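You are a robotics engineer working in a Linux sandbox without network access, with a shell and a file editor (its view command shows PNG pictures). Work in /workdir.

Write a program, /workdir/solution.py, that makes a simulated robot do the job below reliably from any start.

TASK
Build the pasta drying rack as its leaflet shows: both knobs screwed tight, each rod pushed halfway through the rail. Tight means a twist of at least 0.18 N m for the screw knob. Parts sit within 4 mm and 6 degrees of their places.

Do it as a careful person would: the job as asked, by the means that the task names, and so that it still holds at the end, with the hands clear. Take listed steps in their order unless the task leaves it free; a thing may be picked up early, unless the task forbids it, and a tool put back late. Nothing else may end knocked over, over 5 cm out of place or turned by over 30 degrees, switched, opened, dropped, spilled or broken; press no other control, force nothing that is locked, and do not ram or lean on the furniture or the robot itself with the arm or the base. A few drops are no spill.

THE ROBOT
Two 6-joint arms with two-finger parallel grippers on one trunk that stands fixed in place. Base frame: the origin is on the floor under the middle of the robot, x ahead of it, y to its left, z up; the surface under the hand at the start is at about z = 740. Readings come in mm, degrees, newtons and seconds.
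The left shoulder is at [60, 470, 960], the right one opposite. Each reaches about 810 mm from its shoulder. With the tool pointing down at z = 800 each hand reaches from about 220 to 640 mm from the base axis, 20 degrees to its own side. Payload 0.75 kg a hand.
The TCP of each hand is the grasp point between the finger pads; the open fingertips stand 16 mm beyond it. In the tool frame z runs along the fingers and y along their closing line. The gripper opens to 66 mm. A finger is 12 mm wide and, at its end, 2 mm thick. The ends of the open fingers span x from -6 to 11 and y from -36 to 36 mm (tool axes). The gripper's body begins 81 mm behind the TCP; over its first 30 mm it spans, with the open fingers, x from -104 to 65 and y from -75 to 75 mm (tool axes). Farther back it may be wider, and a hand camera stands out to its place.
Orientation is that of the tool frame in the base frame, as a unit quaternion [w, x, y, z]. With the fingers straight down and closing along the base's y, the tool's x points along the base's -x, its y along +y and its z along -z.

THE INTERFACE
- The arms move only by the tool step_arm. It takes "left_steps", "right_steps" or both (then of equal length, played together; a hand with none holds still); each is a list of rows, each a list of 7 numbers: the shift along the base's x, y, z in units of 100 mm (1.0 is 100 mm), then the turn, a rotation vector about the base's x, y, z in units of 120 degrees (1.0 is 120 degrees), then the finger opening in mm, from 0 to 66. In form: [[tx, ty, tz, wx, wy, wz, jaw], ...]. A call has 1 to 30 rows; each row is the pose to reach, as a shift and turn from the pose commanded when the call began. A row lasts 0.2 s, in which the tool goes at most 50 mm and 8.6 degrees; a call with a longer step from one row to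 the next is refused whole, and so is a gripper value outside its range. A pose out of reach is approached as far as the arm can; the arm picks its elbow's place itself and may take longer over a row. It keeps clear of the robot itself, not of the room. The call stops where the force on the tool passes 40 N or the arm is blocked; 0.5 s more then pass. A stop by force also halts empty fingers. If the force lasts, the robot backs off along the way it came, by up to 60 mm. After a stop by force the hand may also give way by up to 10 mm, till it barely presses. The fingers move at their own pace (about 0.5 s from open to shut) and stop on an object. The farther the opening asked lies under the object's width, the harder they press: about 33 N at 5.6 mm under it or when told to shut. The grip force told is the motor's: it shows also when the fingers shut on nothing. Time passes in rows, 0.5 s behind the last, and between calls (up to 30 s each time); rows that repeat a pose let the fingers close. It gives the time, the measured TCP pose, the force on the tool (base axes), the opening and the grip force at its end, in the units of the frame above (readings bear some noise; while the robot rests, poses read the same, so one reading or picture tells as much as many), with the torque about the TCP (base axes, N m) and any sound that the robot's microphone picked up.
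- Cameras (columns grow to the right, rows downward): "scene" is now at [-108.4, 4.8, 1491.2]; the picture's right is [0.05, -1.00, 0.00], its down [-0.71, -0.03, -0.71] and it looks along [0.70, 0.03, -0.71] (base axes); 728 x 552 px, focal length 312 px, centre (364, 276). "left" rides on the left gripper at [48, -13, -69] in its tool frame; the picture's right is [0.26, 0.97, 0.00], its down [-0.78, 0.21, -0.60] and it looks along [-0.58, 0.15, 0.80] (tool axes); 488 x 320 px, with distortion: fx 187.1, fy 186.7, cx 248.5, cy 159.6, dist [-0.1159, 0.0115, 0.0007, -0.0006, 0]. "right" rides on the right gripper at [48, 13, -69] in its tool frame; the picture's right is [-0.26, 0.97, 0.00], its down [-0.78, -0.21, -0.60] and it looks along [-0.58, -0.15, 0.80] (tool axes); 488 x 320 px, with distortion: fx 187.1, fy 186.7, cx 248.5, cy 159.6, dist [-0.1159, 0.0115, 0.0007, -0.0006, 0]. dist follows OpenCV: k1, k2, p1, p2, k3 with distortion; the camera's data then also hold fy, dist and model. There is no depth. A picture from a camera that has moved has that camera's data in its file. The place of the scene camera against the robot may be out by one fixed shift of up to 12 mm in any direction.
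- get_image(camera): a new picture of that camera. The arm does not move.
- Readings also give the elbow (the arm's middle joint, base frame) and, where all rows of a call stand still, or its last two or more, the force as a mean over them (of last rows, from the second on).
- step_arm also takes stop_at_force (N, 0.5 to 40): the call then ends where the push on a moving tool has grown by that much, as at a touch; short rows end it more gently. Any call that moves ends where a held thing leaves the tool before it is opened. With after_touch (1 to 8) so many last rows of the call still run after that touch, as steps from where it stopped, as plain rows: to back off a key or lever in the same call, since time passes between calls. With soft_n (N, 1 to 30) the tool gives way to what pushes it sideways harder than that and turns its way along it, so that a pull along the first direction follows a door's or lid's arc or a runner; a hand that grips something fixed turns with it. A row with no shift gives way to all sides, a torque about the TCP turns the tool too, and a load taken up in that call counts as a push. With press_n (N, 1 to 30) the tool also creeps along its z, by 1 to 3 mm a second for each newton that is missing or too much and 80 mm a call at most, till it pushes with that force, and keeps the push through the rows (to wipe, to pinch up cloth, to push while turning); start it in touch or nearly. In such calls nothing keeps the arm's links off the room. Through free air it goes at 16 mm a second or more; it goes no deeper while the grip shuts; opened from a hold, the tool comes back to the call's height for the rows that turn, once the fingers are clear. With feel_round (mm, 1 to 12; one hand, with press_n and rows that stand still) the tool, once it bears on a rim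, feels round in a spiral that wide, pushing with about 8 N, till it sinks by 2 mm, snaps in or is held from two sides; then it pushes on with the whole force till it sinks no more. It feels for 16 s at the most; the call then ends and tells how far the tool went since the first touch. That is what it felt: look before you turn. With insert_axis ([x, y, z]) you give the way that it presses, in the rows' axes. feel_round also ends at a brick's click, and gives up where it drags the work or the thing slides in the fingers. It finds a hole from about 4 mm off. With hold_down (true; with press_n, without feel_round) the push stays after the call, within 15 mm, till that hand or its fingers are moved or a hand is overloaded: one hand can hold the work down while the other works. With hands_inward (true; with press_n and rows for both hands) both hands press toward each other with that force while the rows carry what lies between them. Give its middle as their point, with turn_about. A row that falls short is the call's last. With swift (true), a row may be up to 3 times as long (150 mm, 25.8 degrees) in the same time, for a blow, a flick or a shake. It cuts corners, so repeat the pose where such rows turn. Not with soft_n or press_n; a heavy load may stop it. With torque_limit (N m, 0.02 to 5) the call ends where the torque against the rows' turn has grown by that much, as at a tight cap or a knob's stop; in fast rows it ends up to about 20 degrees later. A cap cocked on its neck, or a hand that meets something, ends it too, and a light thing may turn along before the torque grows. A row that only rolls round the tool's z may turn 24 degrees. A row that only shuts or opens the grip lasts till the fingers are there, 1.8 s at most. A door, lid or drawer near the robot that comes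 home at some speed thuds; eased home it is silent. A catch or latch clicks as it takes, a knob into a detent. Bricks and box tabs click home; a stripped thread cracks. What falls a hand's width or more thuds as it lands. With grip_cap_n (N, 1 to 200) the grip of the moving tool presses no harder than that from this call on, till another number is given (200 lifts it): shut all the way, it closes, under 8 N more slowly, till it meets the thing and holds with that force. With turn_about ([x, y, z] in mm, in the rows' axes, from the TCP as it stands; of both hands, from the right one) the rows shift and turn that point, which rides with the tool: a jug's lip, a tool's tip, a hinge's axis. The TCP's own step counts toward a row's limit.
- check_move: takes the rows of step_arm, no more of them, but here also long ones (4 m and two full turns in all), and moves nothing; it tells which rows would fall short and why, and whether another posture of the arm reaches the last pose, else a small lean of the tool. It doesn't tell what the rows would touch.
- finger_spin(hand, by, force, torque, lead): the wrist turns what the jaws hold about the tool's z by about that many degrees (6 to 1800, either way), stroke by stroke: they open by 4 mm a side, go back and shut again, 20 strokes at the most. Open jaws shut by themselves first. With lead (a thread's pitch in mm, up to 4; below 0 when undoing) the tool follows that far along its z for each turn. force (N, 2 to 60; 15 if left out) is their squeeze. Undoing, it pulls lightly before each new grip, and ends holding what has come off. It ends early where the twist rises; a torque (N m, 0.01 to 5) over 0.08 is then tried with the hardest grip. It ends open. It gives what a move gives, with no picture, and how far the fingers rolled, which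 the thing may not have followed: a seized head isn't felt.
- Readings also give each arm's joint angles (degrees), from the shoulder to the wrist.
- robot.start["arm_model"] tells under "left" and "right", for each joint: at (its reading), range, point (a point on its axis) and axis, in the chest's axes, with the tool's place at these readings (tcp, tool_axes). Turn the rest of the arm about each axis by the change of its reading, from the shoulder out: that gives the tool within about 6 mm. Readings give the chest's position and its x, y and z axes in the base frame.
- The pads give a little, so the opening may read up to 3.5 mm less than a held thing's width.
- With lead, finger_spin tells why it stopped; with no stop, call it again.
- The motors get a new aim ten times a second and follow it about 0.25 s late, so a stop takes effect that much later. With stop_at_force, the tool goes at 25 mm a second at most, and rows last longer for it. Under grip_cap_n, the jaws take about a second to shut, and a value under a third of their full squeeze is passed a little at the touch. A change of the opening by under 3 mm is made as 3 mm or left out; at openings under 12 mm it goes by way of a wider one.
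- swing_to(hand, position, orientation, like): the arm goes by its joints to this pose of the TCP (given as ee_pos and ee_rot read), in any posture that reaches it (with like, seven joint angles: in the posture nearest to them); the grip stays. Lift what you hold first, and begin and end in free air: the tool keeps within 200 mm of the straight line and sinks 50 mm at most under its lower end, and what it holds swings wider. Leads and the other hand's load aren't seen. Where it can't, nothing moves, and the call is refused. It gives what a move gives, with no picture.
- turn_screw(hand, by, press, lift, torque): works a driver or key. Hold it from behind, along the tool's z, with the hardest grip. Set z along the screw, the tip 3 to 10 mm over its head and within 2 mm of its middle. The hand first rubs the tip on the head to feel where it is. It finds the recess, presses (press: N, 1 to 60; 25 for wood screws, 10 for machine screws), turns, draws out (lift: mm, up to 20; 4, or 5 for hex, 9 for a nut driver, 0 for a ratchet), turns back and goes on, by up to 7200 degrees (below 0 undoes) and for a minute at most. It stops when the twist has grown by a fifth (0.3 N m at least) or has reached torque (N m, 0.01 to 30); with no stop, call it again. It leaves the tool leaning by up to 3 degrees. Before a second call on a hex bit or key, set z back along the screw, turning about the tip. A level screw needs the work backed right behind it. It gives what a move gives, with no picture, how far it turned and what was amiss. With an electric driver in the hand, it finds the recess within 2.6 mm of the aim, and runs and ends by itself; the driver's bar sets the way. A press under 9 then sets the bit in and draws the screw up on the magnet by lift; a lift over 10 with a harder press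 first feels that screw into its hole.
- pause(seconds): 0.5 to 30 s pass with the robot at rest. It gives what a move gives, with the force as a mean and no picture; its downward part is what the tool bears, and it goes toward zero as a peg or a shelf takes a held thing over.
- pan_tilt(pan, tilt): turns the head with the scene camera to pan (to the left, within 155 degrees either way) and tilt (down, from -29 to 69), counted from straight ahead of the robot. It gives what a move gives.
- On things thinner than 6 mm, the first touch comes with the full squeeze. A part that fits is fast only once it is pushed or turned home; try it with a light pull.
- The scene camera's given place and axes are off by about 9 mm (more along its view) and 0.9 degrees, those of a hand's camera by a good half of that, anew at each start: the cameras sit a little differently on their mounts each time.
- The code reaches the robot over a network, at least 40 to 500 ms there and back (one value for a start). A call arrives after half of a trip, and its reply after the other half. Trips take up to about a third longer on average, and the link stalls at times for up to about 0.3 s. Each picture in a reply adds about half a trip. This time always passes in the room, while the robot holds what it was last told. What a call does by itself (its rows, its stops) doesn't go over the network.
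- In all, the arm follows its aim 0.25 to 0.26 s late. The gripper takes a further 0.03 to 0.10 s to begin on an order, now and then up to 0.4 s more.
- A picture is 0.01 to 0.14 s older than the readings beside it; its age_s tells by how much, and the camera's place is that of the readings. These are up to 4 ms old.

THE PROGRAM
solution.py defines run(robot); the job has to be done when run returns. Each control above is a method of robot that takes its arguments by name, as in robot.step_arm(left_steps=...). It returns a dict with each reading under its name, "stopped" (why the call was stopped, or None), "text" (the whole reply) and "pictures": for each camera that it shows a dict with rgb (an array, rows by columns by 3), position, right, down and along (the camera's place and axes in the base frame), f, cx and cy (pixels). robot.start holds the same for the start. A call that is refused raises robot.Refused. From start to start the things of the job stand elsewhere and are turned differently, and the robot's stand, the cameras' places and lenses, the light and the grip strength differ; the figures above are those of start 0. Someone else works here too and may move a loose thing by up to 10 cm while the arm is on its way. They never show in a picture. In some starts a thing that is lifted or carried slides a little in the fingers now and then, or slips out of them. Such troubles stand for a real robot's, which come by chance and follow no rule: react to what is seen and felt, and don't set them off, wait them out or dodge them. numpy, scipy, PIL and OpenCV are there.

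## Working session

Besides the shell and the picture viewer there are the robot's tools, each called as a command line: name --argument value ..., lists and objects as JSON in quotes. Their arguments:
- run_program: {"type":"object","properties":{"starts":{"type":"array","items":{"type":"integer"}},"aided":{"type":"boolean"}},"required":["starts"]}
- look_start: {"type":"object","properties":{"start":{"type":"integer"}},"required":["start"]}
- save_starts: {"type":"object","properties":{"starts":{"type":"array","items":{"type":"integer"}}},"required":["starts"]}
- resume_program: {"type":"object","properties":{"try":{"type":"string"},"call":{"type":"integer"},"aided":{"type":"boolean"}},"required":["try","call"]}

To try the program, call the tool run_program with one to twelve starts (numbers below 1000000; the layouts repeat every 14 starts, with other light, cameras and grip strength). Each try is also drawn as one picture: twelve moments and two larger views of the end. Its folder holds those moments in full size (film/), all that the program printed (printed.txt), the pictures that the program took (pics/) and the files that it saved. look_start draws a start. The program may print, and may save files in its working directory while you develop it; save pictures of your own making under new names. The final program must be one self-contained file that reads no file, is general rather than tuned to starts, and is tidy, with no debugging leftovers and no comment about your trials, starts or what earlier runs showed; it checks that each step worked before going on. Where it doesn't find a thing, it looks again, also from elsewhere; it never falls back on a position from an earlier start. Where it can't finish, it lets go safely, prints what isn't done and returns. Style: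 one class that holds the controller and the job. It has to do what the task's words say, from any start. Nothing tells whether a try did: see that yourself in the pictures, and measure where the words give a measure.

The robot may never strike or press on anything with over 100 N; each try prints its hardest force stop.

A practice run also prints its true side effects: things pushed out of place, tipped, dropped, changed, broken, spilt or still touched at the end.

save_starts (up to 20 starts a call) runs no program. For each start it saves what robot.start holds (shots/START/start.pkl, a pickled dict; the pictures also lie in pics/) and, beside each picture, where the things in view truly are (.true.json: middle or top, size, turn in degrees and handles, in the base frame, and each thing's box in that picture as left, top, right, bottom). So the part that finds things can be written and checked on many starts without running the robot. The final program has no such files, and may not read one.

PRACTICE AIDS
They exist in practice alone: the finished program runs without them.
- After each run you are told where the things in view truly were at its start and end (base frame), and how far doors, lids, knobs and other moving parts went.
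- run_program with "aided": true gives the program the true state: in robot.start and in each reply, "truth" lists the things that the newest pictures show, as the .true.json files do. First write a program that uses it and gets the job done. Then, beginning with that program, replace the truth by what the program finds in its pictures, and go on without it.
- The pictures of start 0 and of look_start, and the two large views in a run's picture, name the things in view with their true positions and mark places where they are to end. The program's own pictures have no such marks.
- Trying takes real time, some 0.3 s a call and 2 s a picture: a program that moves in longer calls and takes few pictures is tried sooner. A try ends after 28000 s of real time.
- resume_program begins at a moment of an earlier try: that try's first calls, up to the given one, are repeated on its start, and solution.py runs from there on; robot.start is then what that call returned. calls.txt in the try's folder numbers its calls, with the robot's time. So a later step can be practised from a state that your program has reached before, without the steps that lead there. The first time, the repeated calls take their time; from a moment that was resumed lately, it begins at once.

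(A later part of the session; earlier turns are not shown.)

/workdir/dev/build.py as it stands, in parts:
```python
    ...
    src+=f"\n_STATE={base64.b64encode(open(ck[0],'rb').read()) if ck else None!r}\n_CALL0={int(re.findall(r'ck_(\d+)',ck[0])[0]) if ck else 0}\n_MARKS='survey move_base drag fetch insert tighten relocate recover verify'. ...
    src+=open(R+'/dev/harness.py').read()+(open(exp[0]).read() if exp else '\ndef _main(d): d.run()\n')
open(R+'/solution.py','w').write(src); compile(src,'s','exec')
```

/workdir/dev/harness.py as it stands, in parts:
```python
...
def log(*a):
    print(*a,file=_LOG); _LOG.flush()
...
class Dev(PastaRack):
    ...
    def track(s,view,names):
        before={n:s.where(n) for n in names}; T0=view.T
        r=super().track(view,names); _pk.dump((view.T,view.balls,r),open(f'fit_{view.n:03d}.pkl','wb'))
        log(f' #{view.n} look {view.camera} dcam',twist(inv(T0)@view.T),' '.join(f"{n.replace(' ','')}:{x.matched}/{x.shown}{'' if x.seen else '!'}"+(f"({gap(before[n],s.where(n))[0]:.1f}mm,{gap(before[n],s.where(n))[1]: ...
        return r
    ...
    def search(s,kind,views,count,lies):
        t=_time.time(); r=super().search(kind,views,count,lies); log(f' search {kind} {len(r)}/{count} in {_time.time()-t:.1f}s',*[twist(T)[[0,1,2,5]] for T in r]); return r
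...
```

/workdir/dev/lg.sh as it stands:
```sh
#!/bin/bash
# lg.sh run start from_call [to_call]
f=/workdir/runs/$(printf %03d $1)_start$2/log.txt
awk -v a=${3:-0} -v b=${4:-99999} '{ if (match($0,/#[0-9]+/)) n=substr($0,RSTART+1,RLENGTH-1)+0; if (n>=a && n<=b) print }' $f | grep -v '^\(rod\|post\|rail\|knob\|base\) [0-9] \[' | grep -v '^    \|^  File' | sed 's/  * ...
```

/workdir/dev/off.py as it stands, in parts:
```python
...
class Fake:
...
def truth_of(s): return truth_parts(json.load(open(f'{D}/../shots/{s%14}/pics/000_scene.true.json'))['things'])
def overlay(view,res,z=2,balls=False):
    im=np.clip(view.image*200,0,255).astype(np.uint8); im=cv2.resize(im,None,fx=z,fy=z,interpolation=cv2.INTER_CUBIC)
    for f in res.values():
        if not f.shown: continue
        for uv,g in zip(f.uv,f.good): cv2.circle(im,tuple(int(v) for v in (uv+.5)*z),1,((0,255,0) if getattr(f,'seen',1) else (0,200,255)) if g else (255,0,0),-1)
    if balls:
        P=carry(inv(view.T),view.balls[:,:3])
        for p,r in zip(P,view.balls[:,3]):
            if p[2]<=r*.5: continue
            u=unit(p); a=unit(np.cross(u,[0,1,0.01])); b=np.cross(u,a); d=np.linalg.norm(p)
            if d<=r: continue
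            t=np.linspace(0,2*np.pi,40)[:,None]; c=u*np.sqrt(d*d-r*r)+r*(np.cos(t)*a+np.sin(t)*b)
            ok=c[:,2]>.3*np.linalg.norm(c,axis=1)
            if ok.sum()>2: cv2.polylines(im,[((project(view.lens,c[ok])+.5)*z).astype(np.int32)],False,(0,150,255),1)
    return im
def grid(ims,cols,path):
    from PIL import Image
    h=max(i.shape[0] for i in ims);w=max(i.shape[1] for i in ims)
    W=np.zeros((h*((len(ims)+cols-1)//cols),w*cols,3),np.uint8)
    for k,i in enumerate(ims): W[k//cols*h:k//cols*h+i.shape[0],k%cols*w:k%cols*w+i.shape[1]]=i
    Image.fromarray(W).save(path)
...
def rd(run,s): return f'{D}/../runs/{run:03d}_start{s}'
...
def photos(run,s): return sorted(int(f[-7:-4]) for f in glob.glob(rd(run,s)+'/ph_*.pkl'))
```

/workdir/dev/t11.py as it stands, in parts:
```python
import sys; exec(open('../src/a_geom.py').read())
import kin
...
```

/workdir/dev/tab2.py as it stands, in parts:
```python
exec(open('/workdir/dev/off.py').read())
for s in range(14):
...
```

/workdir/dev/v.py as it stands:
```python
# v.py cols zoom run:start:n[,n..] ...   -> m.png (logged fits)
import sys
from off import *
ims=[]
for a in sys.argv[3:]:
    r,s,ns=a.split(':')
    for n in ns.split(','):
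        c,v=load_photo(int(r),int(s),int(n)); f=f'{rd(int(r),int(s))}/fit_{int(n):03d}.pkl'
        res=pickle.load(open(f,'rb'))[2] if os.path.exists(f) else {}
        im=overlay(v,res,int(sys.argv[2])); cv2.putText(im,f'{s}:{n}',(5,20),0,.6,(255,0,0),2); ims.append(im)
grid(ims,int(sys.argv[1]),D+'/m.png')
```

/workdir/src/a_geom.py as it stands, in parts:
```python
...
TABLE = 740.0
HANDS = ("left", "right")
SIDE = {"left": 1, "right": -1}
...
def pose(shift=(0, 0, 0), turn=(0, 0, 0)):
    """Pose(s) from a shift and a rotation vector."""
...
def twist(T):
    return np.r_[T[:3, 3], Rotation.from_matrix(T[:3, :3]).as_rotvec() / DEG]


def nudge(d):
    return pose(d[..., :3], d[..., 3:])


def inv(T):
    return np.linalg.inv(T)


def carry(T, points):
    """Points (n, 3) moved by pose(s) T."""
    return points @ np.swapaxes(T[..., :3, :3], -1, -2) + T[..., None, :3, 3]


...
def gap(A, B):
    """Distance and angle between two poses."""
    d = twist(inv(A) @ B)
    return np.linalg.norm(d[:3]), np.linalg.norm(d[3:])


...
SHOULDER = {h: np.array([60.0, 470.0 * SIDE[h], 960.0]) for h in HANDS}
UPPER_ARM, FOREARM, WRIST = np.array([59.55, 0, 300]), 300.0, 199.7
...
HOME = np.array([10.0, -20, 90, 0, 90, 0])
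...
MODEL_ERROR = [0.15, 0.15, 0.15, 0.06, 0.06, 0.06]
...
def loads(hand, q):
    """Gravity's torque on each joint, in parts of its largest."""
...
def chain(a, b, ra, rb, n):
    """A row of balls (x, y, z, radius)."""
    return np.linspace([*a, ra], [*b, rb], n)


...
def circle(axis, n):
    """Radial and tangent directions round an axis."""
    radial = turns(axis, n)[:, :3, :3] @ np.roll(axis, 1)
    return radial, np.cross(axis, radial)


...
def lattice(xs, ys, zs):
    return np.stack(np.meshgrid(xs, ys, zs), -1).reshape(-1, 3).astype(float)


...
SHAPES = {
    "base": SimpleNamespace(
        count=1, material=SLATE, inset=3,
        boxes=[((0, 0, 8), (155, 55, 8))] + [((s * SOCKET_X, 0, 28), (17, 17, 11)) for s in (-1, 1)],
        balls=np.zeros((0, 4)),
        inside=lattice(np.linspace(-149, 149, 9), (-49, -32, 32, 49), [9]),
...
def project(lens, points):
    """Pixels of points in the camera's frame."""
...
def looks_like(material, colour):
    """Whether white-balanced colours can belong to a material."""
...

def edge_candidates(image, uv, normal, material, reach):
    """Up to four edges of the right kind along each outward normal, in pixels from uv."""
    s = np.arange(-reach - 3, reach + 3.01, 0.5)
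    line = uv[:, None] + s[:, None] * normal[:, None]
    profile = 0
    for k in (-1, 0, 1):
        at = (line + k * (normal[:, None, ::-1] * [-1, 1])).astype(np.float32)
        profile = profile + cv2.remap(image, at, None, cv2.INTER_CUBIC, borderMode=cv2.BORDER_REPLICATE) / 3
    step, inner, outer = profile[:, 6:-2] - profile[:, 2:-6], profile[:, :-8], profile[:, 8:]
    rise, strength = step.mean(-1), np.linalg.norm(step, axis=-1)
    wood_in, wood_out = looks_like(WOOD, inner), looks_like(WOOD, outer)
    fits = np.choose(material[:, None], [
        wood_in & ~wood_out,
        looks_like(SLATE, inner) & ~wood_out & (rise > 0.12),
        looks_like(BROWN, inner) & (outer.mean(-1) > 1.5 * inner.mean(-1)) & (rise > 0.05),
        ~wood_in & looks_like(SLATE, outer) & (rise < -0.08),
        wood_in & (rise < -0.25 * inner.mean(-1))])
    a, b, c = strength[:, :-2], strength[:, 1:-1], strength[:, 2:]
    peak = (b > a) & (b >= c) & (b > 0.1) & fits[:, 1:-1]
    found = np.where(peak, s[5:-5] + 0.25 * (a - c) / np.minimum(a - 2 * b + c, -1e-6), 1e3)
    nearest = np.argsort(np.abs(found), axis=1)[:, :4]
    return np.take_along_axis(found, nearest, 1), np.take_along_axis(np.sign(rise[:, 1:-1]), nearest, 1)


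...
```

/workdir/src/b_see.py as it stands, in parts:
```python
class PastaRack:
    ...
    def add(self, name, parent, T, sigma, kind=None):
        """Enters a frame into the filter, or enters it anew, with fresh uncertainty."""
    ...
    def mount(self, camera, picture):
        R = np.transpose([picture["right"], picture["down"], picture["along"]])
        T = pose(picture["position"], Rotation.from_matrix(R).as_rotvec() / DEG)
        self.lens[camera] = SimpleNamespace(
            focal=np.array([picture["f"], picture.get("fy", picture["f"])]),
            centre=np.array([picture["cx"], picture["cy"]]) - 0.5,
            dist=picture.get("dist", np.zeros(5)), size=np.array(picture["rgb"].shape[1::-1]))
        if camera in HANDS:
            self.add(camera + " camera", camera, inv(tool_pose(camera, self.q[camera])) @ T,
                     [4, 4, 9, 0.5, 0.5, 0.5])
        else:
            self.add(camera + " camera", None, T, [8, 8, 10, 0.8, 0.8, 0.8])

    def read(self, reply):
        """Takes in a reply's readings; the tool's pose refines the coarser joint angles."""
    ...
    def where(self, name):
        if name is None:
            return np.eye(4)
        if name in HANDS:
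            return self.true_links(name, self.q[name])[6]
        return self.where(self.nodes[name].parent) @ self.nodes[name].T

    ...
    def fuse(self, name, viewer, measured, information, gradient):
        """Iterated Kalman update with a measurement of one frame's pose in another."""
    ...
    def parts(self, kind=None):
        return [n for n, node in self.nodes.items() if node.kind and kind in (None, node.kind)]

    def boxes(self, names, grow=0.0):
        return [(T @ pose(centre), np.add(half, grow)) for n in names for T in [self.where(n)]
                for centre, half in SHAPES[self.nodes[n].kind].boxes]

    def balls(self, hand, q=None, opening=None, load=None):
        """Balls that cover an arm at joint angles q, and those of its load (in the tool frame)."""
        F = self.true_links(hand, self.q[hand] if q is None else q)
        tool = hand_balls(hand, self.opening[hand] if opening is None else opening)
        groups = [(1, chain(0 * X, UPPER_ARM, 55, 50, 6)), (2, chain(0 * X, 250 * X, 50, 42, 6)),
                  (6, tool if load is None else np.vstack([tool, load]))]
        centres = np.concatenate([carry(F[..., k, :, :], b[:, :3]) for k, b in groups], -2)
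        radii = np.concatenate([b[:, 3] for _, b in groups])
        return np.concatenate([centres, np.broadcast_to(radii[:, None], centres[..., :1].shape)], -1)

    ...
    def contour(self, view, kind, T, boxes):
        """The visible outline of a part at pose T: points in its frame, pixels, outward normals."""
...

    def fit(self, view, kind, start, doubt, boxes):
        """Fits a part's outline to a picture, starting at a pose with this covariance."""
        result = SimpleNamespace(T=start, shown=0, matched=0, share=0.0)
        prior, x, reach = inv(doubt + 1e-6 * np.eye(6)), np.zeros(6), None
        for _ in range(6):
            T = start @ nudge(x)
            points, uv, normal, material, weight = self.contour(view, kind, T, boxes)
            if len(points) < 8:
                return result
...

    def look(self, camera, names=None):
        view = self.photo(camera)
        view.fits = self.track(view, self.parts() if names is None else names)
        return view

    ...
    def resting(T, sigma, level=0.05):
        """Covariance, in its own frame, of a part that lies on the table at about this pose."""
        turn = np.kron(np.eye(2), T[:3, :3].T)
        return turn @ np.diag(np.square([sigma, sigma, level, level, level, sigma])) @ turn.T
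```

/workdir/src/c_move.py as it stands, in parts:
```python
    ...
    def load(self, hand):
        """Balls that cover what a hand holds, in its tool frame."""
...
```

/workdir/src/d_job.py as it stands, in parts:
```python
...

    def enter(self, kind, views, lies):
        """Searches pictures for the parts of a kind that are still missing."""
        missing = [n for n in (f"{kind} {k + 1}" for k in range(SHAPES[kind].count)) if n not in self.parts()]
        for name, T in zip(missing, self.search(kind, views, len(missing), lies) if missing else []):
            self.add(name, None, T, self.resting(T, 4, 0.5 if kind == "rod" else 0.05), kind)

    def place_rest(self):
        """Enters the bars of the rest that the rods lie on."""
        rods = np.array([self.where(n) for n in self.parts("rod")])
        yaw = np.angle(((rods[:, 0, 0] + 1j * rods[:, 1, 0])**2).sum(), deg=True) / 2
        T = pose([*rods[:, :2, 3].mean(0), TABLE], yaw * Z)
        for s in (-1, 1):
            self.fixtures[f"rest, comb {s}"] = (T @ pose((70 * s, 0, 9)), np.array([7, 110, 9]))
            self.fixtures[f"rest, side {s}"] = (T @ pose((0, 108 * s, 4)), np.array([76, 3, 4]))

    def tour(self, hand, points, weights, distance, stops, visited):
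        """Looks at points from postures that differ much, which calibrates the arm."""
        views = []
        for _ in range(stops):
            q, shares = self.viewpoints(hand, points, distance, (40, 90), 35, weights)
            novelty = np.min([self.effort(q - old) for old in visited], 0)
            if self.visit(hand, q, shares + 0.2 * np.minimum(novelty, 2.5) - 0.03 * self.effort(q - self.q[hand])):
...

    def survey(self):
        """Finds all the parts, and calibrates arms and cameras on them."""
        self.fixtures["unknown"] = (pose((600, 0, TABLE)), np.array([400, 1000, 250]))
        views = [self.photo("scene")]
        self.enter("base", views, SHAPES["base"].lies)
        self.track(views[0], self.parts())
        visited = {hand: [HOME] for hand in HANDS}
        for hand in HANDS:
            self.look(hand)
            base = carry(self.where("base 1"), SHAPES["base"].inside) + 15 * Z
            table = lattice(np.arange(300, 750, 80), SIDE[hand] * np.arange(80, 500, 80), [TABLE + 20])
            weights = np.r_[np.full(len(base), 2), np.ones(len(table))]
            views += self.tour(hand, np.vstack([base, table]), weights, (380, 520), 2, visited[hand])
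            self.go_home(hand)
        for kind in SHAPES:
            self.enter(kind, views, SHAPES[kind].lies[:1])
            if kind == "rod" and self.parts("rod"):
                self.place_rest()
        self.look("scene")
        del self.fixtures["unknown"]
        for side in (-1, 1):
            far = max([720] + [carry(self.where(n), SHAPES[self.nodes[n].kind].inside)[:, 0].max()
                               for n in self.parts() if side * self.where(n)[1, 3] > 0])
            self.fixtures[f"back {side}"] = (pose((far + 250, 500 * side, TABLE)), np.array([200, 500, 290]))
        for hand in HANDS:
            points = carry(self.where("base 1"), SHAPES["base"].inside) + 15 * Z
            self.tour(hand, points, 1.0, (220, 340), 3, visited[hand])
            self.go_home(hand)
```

View /workdir/dev/m.png

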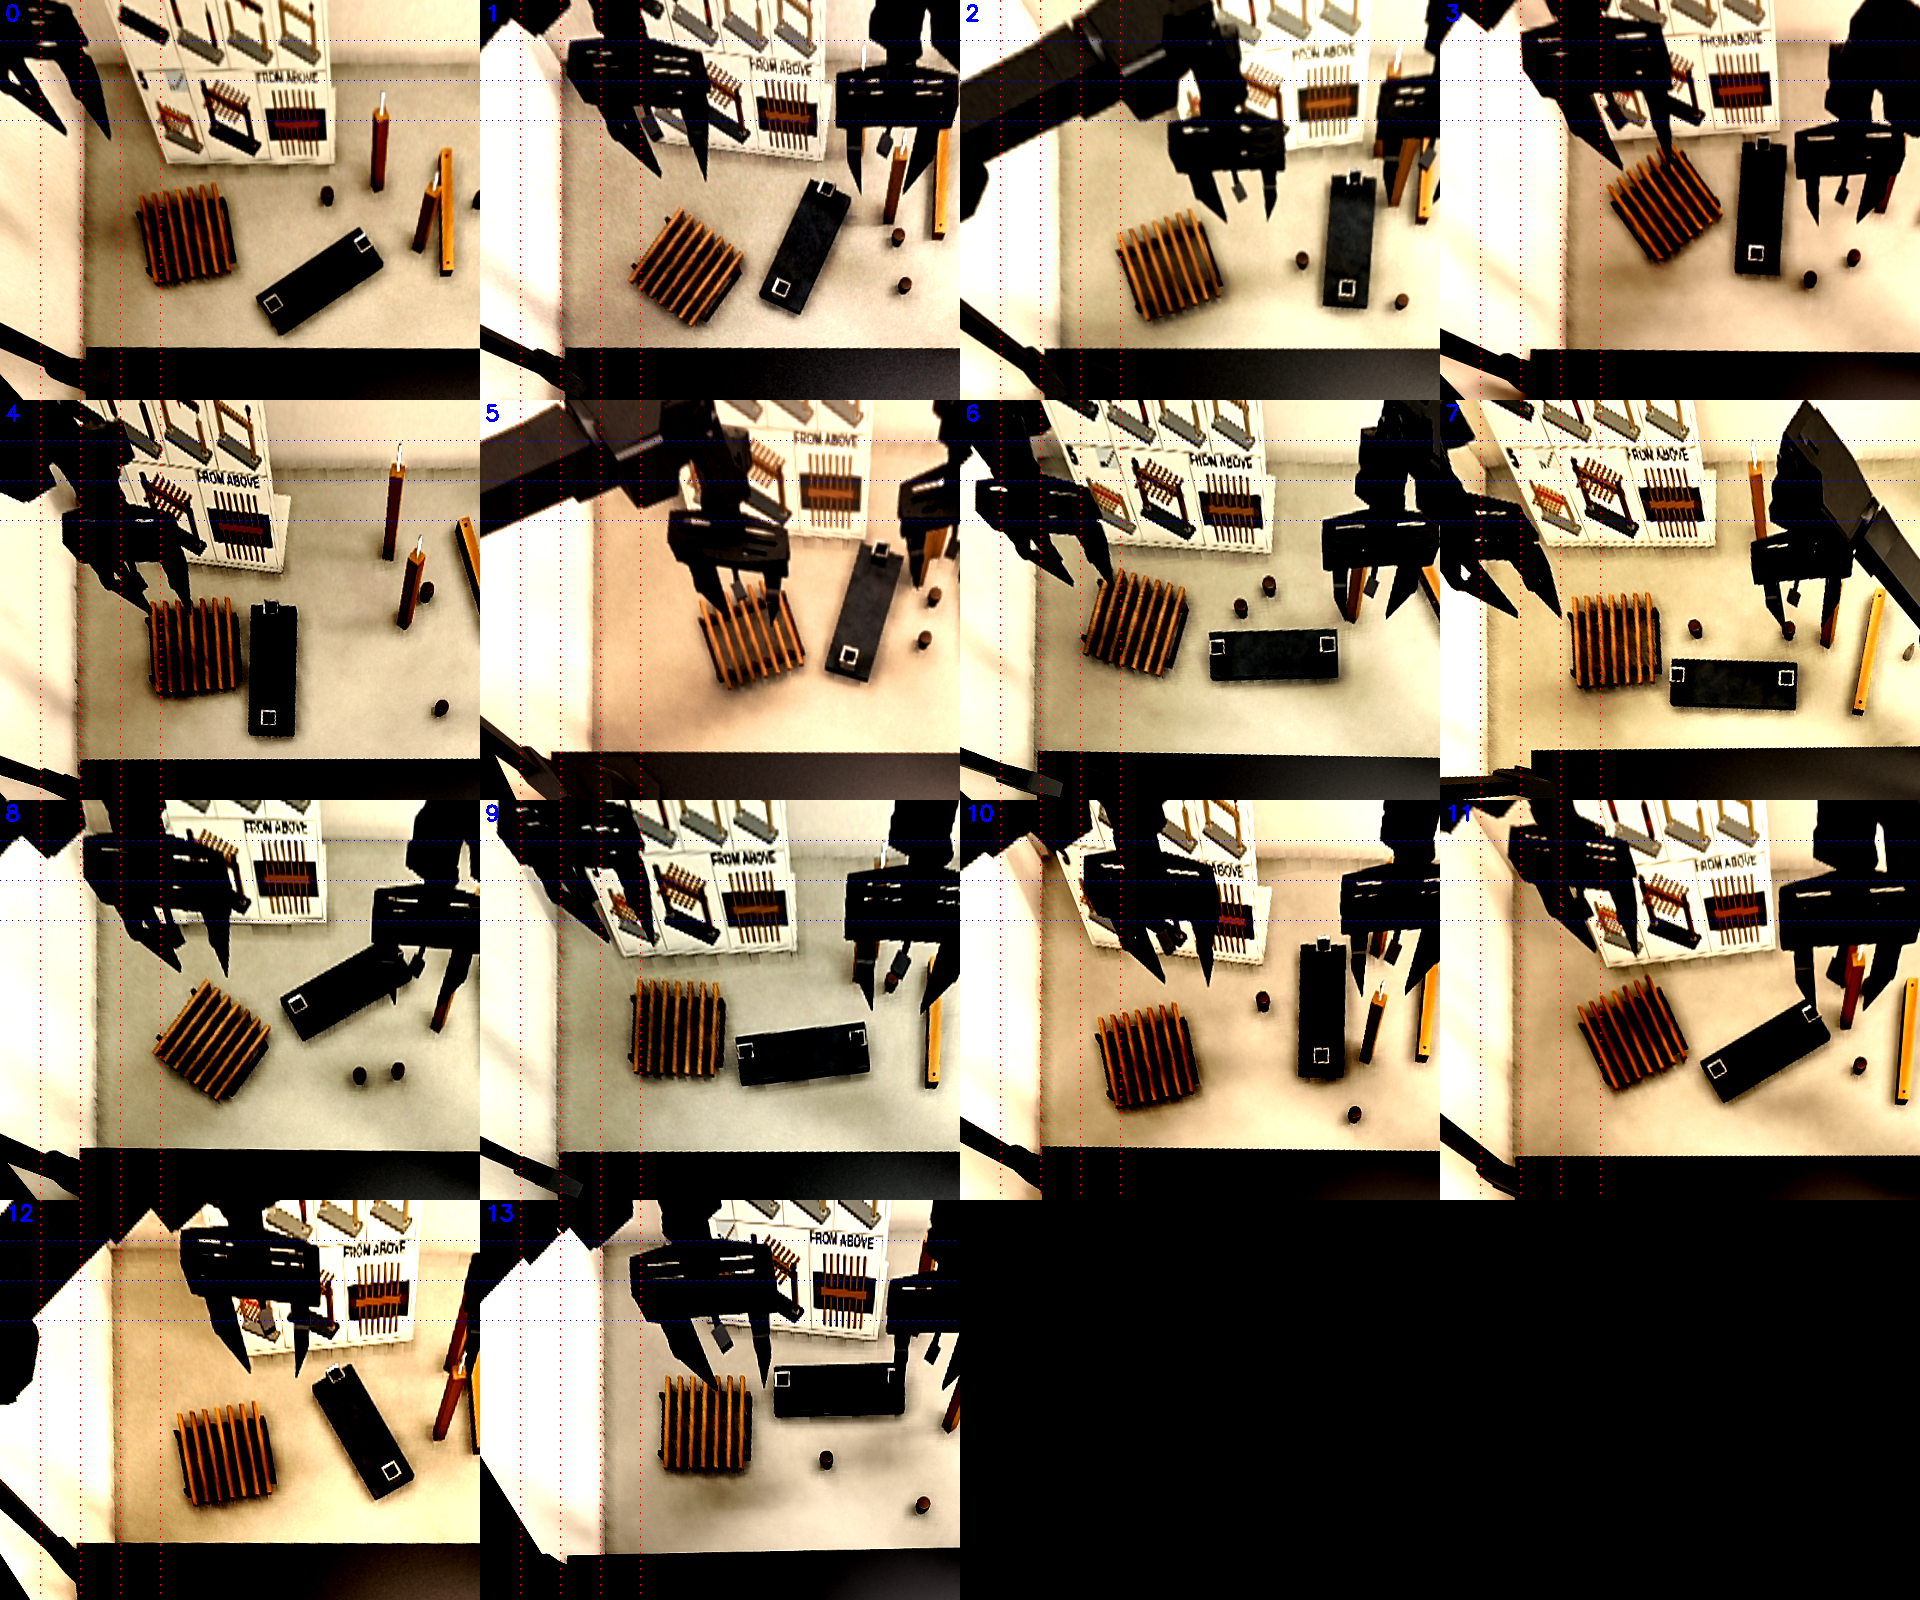

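```bash
cd /workdir
python3 - <<'E'
p='src/b_see.py'; s=open(p).read()
i=s.index('    def fit(self'); j=s.index('    def look(self')
s=s[:i]+'''    def fit(self, view, kind, start, doubt, boxes, x=np.zeros(6), limit=30):
        """Fits a part's outline to a picture, given a pose with this covariance and a first guess."""
        prior, reach, spread = inv(doubt + 1e-6 * np.eye(6)), None, 0
        for _ in range(6):
            T = start @ nudge(x)
            points, uv, normal, material, weight = self.contour(view, kind, T, boxes)
            if len(points) < 8:
                return SimpleNamespace(T=start, shown=0, matched=0, share=0, wrong=0, score=0, spread=spread)
            moved = project(view.lens, carry(inv(view.T) @ T @ nudge(0.01 * np.eye(6)), points))
            J = ((moved - uv) * normal).sum(-1).T / 0.01
            first = reach is None
            if first:
                spread = np.sqrt(((J @ doubt) * J).sum(1).max())
                reach = np.clip(3 * spread, 3, limit)
            found, polarity = edge_candidates(view.image, uv, normal, material, int(reach))
            d = np.zeros(8)
            if first:
                guesses = self.rng.multivariate_normal(np.zeros(6), doubt, int(50 * reach), method="eigh")
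                guesses *= min(1, reach / spread / 2.5)
                guesses[0] = 0
                miss = np.abs((guesses @ J.T)[..., None] - found).min(-1)
                score = np.exp(-miss**2 / (0.03 * reach**2 + 1)) @ weight
                d[:6] = guesses[(score - 0.1 * ((guesses @ prior) * guesses).sum(1)).argmax()]
            for k in range(7):
                pick = np.abs(found - (J @ d[:6])[:, None]).argmin(1)[:, None]
                K = np.c_[J, np.ones(len(J)), np.take_along_axis(polarity, pick, 1)]
                offset = np.take_along_axis(found, pick, 1)[:, 0]
                miss = offset - K @ d
                w = np.clip(1 - (miss / max(1.3, 0.45 * reach * 0.8**k))**2, 0, 1)**2 * weight / 0.4**2
                A, b = K.T @ (w[:, None] * K) + np.diag([0] * 6 + [16, 10]), K.T @ (w * offset)
                d = np.linalg.solve(A + np.pad(prior, (0, 2)), b - np.r_[prior @ x, 0, 0])
            x = x + d[:6]
            if reach <= 3 and not first:
                break
            reach = max(3, reach / 2.5)
        good = np.abs(offset - K @ d) < 1
        inner = sample(view.image, uv[:, None] + (J @ d[:6] - 1.8)[:, None, None] * normal[:, None])[:, 0]
        wrong = ~good & (material == SHAPES[kind].material) & ~looks_like(SHAPES[kind].material, inner)
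        # The edges' brightness bias is eliminated, and neighbouring points count as alike in their errors.
        bias = A[:6, 6:] @ inv(A[6:, 6:])
        A, b = A[:6, :6] - bias @ A[6:, :6], b[:6] - bias @ b[6:]
        temper = inv((1 + good.sum() / 50) * np.eye(6) + A @ np.diag(np.square(MODEL_ERROR)))
        return SimpleNamespace(T=start @ nudge(x), about=T, information=temper @ A, gradient=temper @ b,
                               shown=len(good), matched=good.sum(), share=good.mean(), wrong=wrong.mean(),
                               score=good.sum() - wrong.sum() - 0.5 * x @ prior @ x, spread=spread,
                               surprise=np.sqrt(x @ prior @ x), uv=uv, good=good, miss=offset - K @ d, bad=wrong, points=points)

    def track(self, view, names):
        """Updates the filter with these parts' outlines in the newest picture."""
        results = {}
        for name in names:
            doubt = self.doubt(name, "shot")
            given = (view, self.nodes[name].kind, self.where(name), doubt,
                     self.boxes([n for n in self.parts() if n != name], 1.5))
            fit = self.fit(*given)
            for guess in self.rng.multivariate_normal(np.zeros(6), doubt, int(min(2 * fit.spread, 30)), method="eigh"):
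                if fit.share < 0.8 or fit.wrong > 0.04:
                    fit = max(fit, self.fit(*given, guess, 12), key=lambda f: f.score)
            fit.seen = (fit.matched >= 10 + fit.spread and fit.share > min(0.35 + 0.05 * fit.spread, 0.65)
                        and fit.wrong < 0.12 and fit.surprise < 7)
            if fit.seen:
                self.fuse(name, "shot", inv(view.T) @ fit.about, fit.information, fit.gradient)
                view.T = self.where("shot")
            results[name] = fit
        return results

'''+s[j:]
s=s.replace("[8, 8, 10, 0.8, 0.8, 0.8]","[8, 8, 16, 0.8, 0.8, 0.8]")
s=s.replace("groups = [(1, chain(0 * X, UPPER_ARM, 55, 50, 6)),","groups = [(1, np.vstack([chain(0 * X, 300 * Z, 50, 35, 6), [*UPPER_ARM, 50]])),")
open(p,'w').write(s)

p='src/a_geom.py'; s=open(p).read()
s=s.replace('''def edge_candidates(''','''def sample(image, uv):
    return cv2.remap(image, uv.astype(np.float32), None, cv2.INTER_CUBIC, borderMode=cv2.BORDER_REPLICATE)


def edge_candidates(''')
s=s.replace('''    profile = 0
    for k in (-1, 0, 1):
        at = (line + k * (normal[:, None, ::-1] * [-1, 1])).astype(np.float32)
        profile = profile + cv2.remap(image, at, None, cv2.INTER_CUBIC, borderMode=cv2.BORDER_REPLICATE) / 3
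''','''    profile = sum(sample(image, line + k * normal[:, None, ::-1] * [-1, 1]) for k in (-1, 0, 1)) / 3
''')
open(p,'w').write(s)

p='src/d_job.py'; s=open(p).read()
s=s.replace('''            self.add(name, None, T, self.resting(T, 4, 0.5 if kind == "rod" else 0.05), kind)
''','''            self.add(name, None, T, self.resting(T, 3, 0.5 if kind == "rod" else 0.05), kind)
            self.nodes[name].fresh = True
''') if 0 else s
i=s.index('    def enter(self'); j=s.index('    def place_rest')
s=s[:i]+'''    def enter(self, kind, views, lies):
        """Searches pictures, the last one the newest, for the parts of a kind that are still missing."""
        missing = [n for n in (f"{kind} {k + 1}" for k in range(SHAPES[kind].count)) if n not in self.parts()]
        for name, T in zip(missing, self.search(kind, views, len(missing), lies) if missing else []):
            level = 0.5 if kind == "rod" else 0.05
            fit = self.fit(views[-1], kind, T, self.resting(T, 3, level), self.boxes(self.parts(), 1.5))
            clear = fit.share > 0.6 and fit.matched >= 20
            self.add(name, None, T, self.resting(T, 20 if clear else 5, level), kind)
            if clear:
                self.fuse(name, "shot", inv(views[-1].T) @ fit.about, fit.information, fit.gradient)
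                views[-1].T = self.where("shot")

    def fence(self):
        """Shuts off the room beside and behind the parts, where the wall and other things stand."""
        points = np.vstack([[[500, 480, 0]]] + [carry(self.where(n), SHAPES[self.nodes[n].kind].inside) for n in self.parts()])
        self.fixtures["wall"] = (pose((400, points[:, 1].max() + 290, 1200)), np.array([900, 200, 500]))
        for y in (-500, 500):
            far = points[points[:, 1] * y > -25000, 0].max(initial=600)
            self.fixtures[f"back {y}"] = (pose((far + 255, y, TABLE)), np.array([200, 500, 290]))

'''+s[j:]
i=s.index('    def survey(self')
s=s[:i]+'''    def survey(self):
        """Finds all the parts, and calibrates arms and cameras on them."""
        self.fence()
        self.fixtures["unknown"] = (pose((600, 0, TABLE)), np.array([400, 1000, 250]))
        self.enter("base", [self.photo("scene")], SHAPES["base"].lies)
        views, visited = [], {hand: [HOME] for hand in HANDS}
        for hand in HANDS:
            self.look(hand, [])
            base = carry(self.where("base 1"), SHAPES["base"].inside) + 15 * Z
            table = lattice(np.arange(300, 750, 80), SIDE[hand] * np.arange(80, 500, 80), [TABLE + 20])
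            weights = np.r_[np.full(len(base), 2), np.ones(len(table))]
            views += self.tour(hand, np.vstack([base, table]), weights, (380, 520), 2, visited[hand])
            self.go_home(hand)
        views.append(self.look("scene"))
        for kind in SHAPES:
            self.enter(kind, views, SHAPES[kind].lies[:1])
            if kind == "rod" and self.parts("rod"):
                self.place_rest()
        del self.fixtures["unknown"]
        self.fence()
        for hand in HANDS:
            points = carry(self.where("base 1"), SHAPES["base"].inside) + 15 * Z
            self.tour(hand, points, 1.0, (220, 340), 3, visited[hand])
            self.go_home(hand)
'''
open(p,'w').write(s)
p='dev/harness.py'; s=open(p).read()
s=s.replace("{x.matched}/{x.shown}{'' if x.seen else '!'}\"","{x.matched}/{x.shown}{'w%d'%(100*x.wrong) if x.wrong>.05 else ''}{'' if x.seen else '!'}\"")
s=s.replace("for n,x in r.items() if x.shown))","for n,x in r.items() if x.shown and (x.seen or x.shown>14)))")
s=s.replace("if max(gap(before[n],s.where(n)))>.7 else ''","if gap(before[n],s.where(n))[0]>.9 or gap(before[n],s.where(n))[1]>.9 and n[0]!='k' else ''")
open(p,'w').write(s)
p='dev/off.py'; s=open(p).read()
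s=s.replace("for uv,g in zip(f.uv,f.good): cv2.circle(im,tuple(int(v) for v in (uv+.5)*z),1,((0,255,0) if getattr(f,'seen',1) else (0,200,255)) if g else (255,0,0),-1)","for uv,g,b in zip(f.uv,f.good,getattr(f,'bad',~f.good)): cv2.circle(im,tuple(int(v) for v in (uv+.5)*z),1,((0,255,0) if getattr(f,'seen',1) else (0,200,255)) if g else (255,0,0) if b else (255,255,0),-1)")
open(p,'w').write(s)
E
cat > dev/rep.py <<'E'
# rep.py run:start ... : offline replay of the survey's pictures
import sys
from off import *
class Rep(PastaRack):
    def __init__(s,run,st,verbose):
        s.L=[pickle.load(open(f'{rd(run,st)}/ph_{n:03d}.pkl','rb'))|{'n':n} for n in photos(run,st)]; s.k=0; s.verbose=verbose; s.log=[]
        super().__init__(Fake(pickle.loads(s.L[0]['state'])['reply']))
    def photo(s,camera):
        p=s.L[s.k]; s.k+=1; s.read(pickle.loads(p['state'])['reply']); pic=dict(p['pic']); pic['rgb']=cv2.imdecode(pic['rgb'],1); s.robot.pic=pic
        v=super().photo(p['camera']); v.n=p['n']; v.camera=p['camera']; return v
    def track(s,view,names):
        T0=view.T; r=super().track(view,names); s.log.append((view,r,{n:s.where(n) for n in r}))
        if s.verbose and names: print(f' #{view.n} {view.camera[0]}',twist(inv(T0)@view.T).round(1),' '.join(f"{n[:2]+n[-1]}:{x.matched}/{x.shown}w{100*x.wrong:.0f}s{x.surprise:.0f}{'' if x.seen else '!'}" for n,x in r.items() if x.shown and (s.verbose>1 or n[:3]!='rod')))
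        return r
    def tour(s,hand,p,w,d,stops,vis):
        out=[]
        while len(out)<stops and s.k<len(s.L) and s.L[s.k]['camera']==hand: out.append(s.look(hand))
        return out
    def go_home(s,h): pass
def errors(c,st):
    tr=truth_of(st); A=[];B=[];N=[];Y=[]
    for n in c.parts():
        k=c.nodes[n].kind; T=c.where(n); U=min((t for kk,t in tr if kk==k),key=lambda t:np.linalg.norm(t[:2,3]-T[:2,3]-(c.where('base 1')[:2,3]-tr[0][1][:2,3])))
        A.append(complex(*T[:2,3])); B.append(complex(*U[:2,3])); N.append(n)
    A=np.array(A);B=np.array(B); r=np.sum((B-B.mean())*np.conj(A-A.mean())); r/=abs(r); e=np.abs((A-A.mean())*r-(B-B.mean()))
    return f'{len(N)} parts, shift {np.round(A.mean()-B.mean(),1)} rot {np.angle(r,deg=True):.1f} err '+' '.join(f'{n[:2]}{x:.1f}' for n,x in zip(N,e))
if __name__=='__main__':
    for a in sys.argv[2:]:
        run,st=map(int,a.split(':')); c=Rep(run,st,int(sys.argv[1])); t=time.time(); c.survey(); print(a,f'{time.time()-t:.0f}s',errors(c,st))
        for h in HANDS: print('    ',h,c.errors[h].value[:6].round(1),twist(c.nodes[h+' stand'].T)[:3].round(0)-SHOULDER[h])
        pickle.dump(c.log,open(f'{D}/rep_{run}_{st}.pkl','wb'))
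E
cd dev; export OMP_NUM_THREADS=1; (python3 rep.py 1 9:3 > o1 2>&1 &  python3 rep.py 1 9:13 > o2 2>&1; wait); cat o1 o2
```

```text
 #9 l [ -6.7  -0.3 -13.3   1.7   1.6  -3.2] ba1:205/221w0s2
 #14 r [-2.9  1.7 -8.7 -0.2  4.2 -2.9] ba1:173/208w1s2
 #16 r [ 0.5  2.7  8.3 -0.8 -0.8 -0.9] ba1:186/226w7s2
 #18 s [-0.4 -0.6 -0.5 -0.1  0.  -0.1] ba1:198/220w0s1
 #20 l [-7.8  0.1 -4.3  1.7  0.2  0.2] ba1:182/220w6s2 ra1:38/63w25s0! po1:81/106w16s1! po2:89/107w7s2
 #22 l [-6.9  3.1  0.8  0.1  0.3  0.3] ba1:150/180w1s1 kn1:21/25w8s3 kn2:39/61w20s1!
 #24 l [-3.7 -1.6 -0.6 -0.   0.4 -0.3] ba1:157/193w0s2 ra1:58/88w9s1 po1:89/105w0s1 po2:55/106w45s2!
 #27 r [ 2.1 -1.6  1.2  0.4 -0.8 -0.5] ba1:173/211w0s2 ra1:68/99w25s1! po1:56/56w0s0 kn1:29/32w0s1 kn2:47/63w6s2
 #29 r [ 2.4 -0.2  0.1 -0.  -0.2  0. ] ba1:169/204w4s1 po1:24/24w0s1
 #31 r [-0.2 -0.9  0.1 -0.4 -0.1 -0. ] ba1:126/177w4s1 po2:36/45w7s3
9:3 14s 13 parts, shift (4.3-3.4j) rot -0.0 err ba0.9 ra0.5 po0.8 po0.5 ro1.2 ro0.9 ro1.2 ro0.9 ro0.6 ro0.7 ro0.8 kn0.9 kn1.8
     left [-0.1 -0.   0.   0.2 -0.3  3.8] [ 3. -3. -1.]
     right [-0.7  0.2 -0.6  1.7 -1.  -5.8] [-3. -2.  0.]
 #9 l [-10.4   0.8   8.8  -0.5   1.6  -3.3] ba1:164/200w7s2
 #11 l [ 4.   0.7  3.1 -0.6  0.1  0.2] ba1:193/220w2s1
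 #15 r [10.1  1.6  9.2 -1.2  2.5  2. ] ba1:189/219w4s2
 #17 r [-1.1  0.1  2.8 -0.3 -1.1  0.1] ba1:184/206w1s1
 #19 s [-2.5  0.6 20.   0.1  0.1 -0.1] ba1:187/230w8s4
 #21 l [-0.5  1.5 -2.1 -0.3 -0.4 -0.3] ba1:161/220w1s1 ra1:28/72w47s1! po1:36/51w16s1! po2:9/21w52s1!
 #23 l [-0.2 -3.2  0.2 -0.4  0.1 -0. ] ba1:129/149w9s3 ra1:11/83w86s1! po1:73/99w21s1! po2:75/108w20s0! kn1:29/66w42s2!
 #25 l [ 0.4 -0.9 -1.3 -0.1  0.   0.2] ba1:198/219w1s1 ra1:69/102w19s1! po1:73/107w31s1! po2:74/89w9s1
 #28 r [ 2.   3.1  0.5 -0.1  0.5  0.3] ba1:193/217w0s1 ra1:2/9w0s1! po2:102/103w1s2
 #30 r [-0.2 -0.4  1.1 -0.  -0.2 -0.1] ba1:188/209w1s2 ra1:45/49w2s1 po1:41/62w32s1! po2:106/106w0s1
 #32 r [-0.4  0.3  0.7 -0.2 -0.2 -0.2] ba1:175/214w2s2 ra1:61/77w6s1 po1:21/23w0s0 po2:102/106w0s0
9:13 17s 12 parts, shift (4.6+2.7j) rot -0.4 err ba0.4 ra1.2 po1.3 po0.9 ro0.2 ro0.4 ro1.4 ro0.5 ro0.7 ro0.9 ro1.3 kn0.9
     left [-0.3 -0.2  0.1 -0.3 -0.3  2.5] [ 2. -1. -1.]
     right [ 0.3  0.4 -0.   0.1 -3.2  0.9] [-1.  0.  3.]
```

```bash
cd /workdir/dev; cat > vr.py <<'E'
# vr.py run:start:n:part ... -> crops of replayed fits
import sys
from off import *
ims=[]
for a in sys.argv[1:]:
    r,s,n,p=a.split(':'); L=pickle.load(open(f'{D}/rep_{r}_{s}.pkl','rb')); v,res,_=[l for l in L if l[0].n==int(n)][0]
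    k=[x for x in res if x[:2]+x[-1]==p][0]; f=res[k]; lo=f.uv.min(0)-8; hi=f.uv.max(0)+8; z=int(np.clip(400/(hi-lo).max(),2,8))
    im=overlay(v,{k:f},z); c=((lo+hi)/2*z).astype(int); im=np.pad(im,((220,220),(220,220),(0,0)))[c[1]:c[1]+440,c[0]:c[0]+440].copy()
    cv2.putText(im,a,(5,20),0,.6,(255,0,0),2); ims.append(im)
grid(ims,4,D+'/m.png')
E
python3 vr.py 9:13:21:ra1 9:13:21:po1 9:13:23:ra1 9:13:23:po1 9:13:23:kn1 9:13:25:po1 9:13:30:po1 9:13:25:ra1 9:3:20:ra1 9:3:24:po2 9:3:22:kn2 9:3:27:ra1
```

```text
(no output)
```

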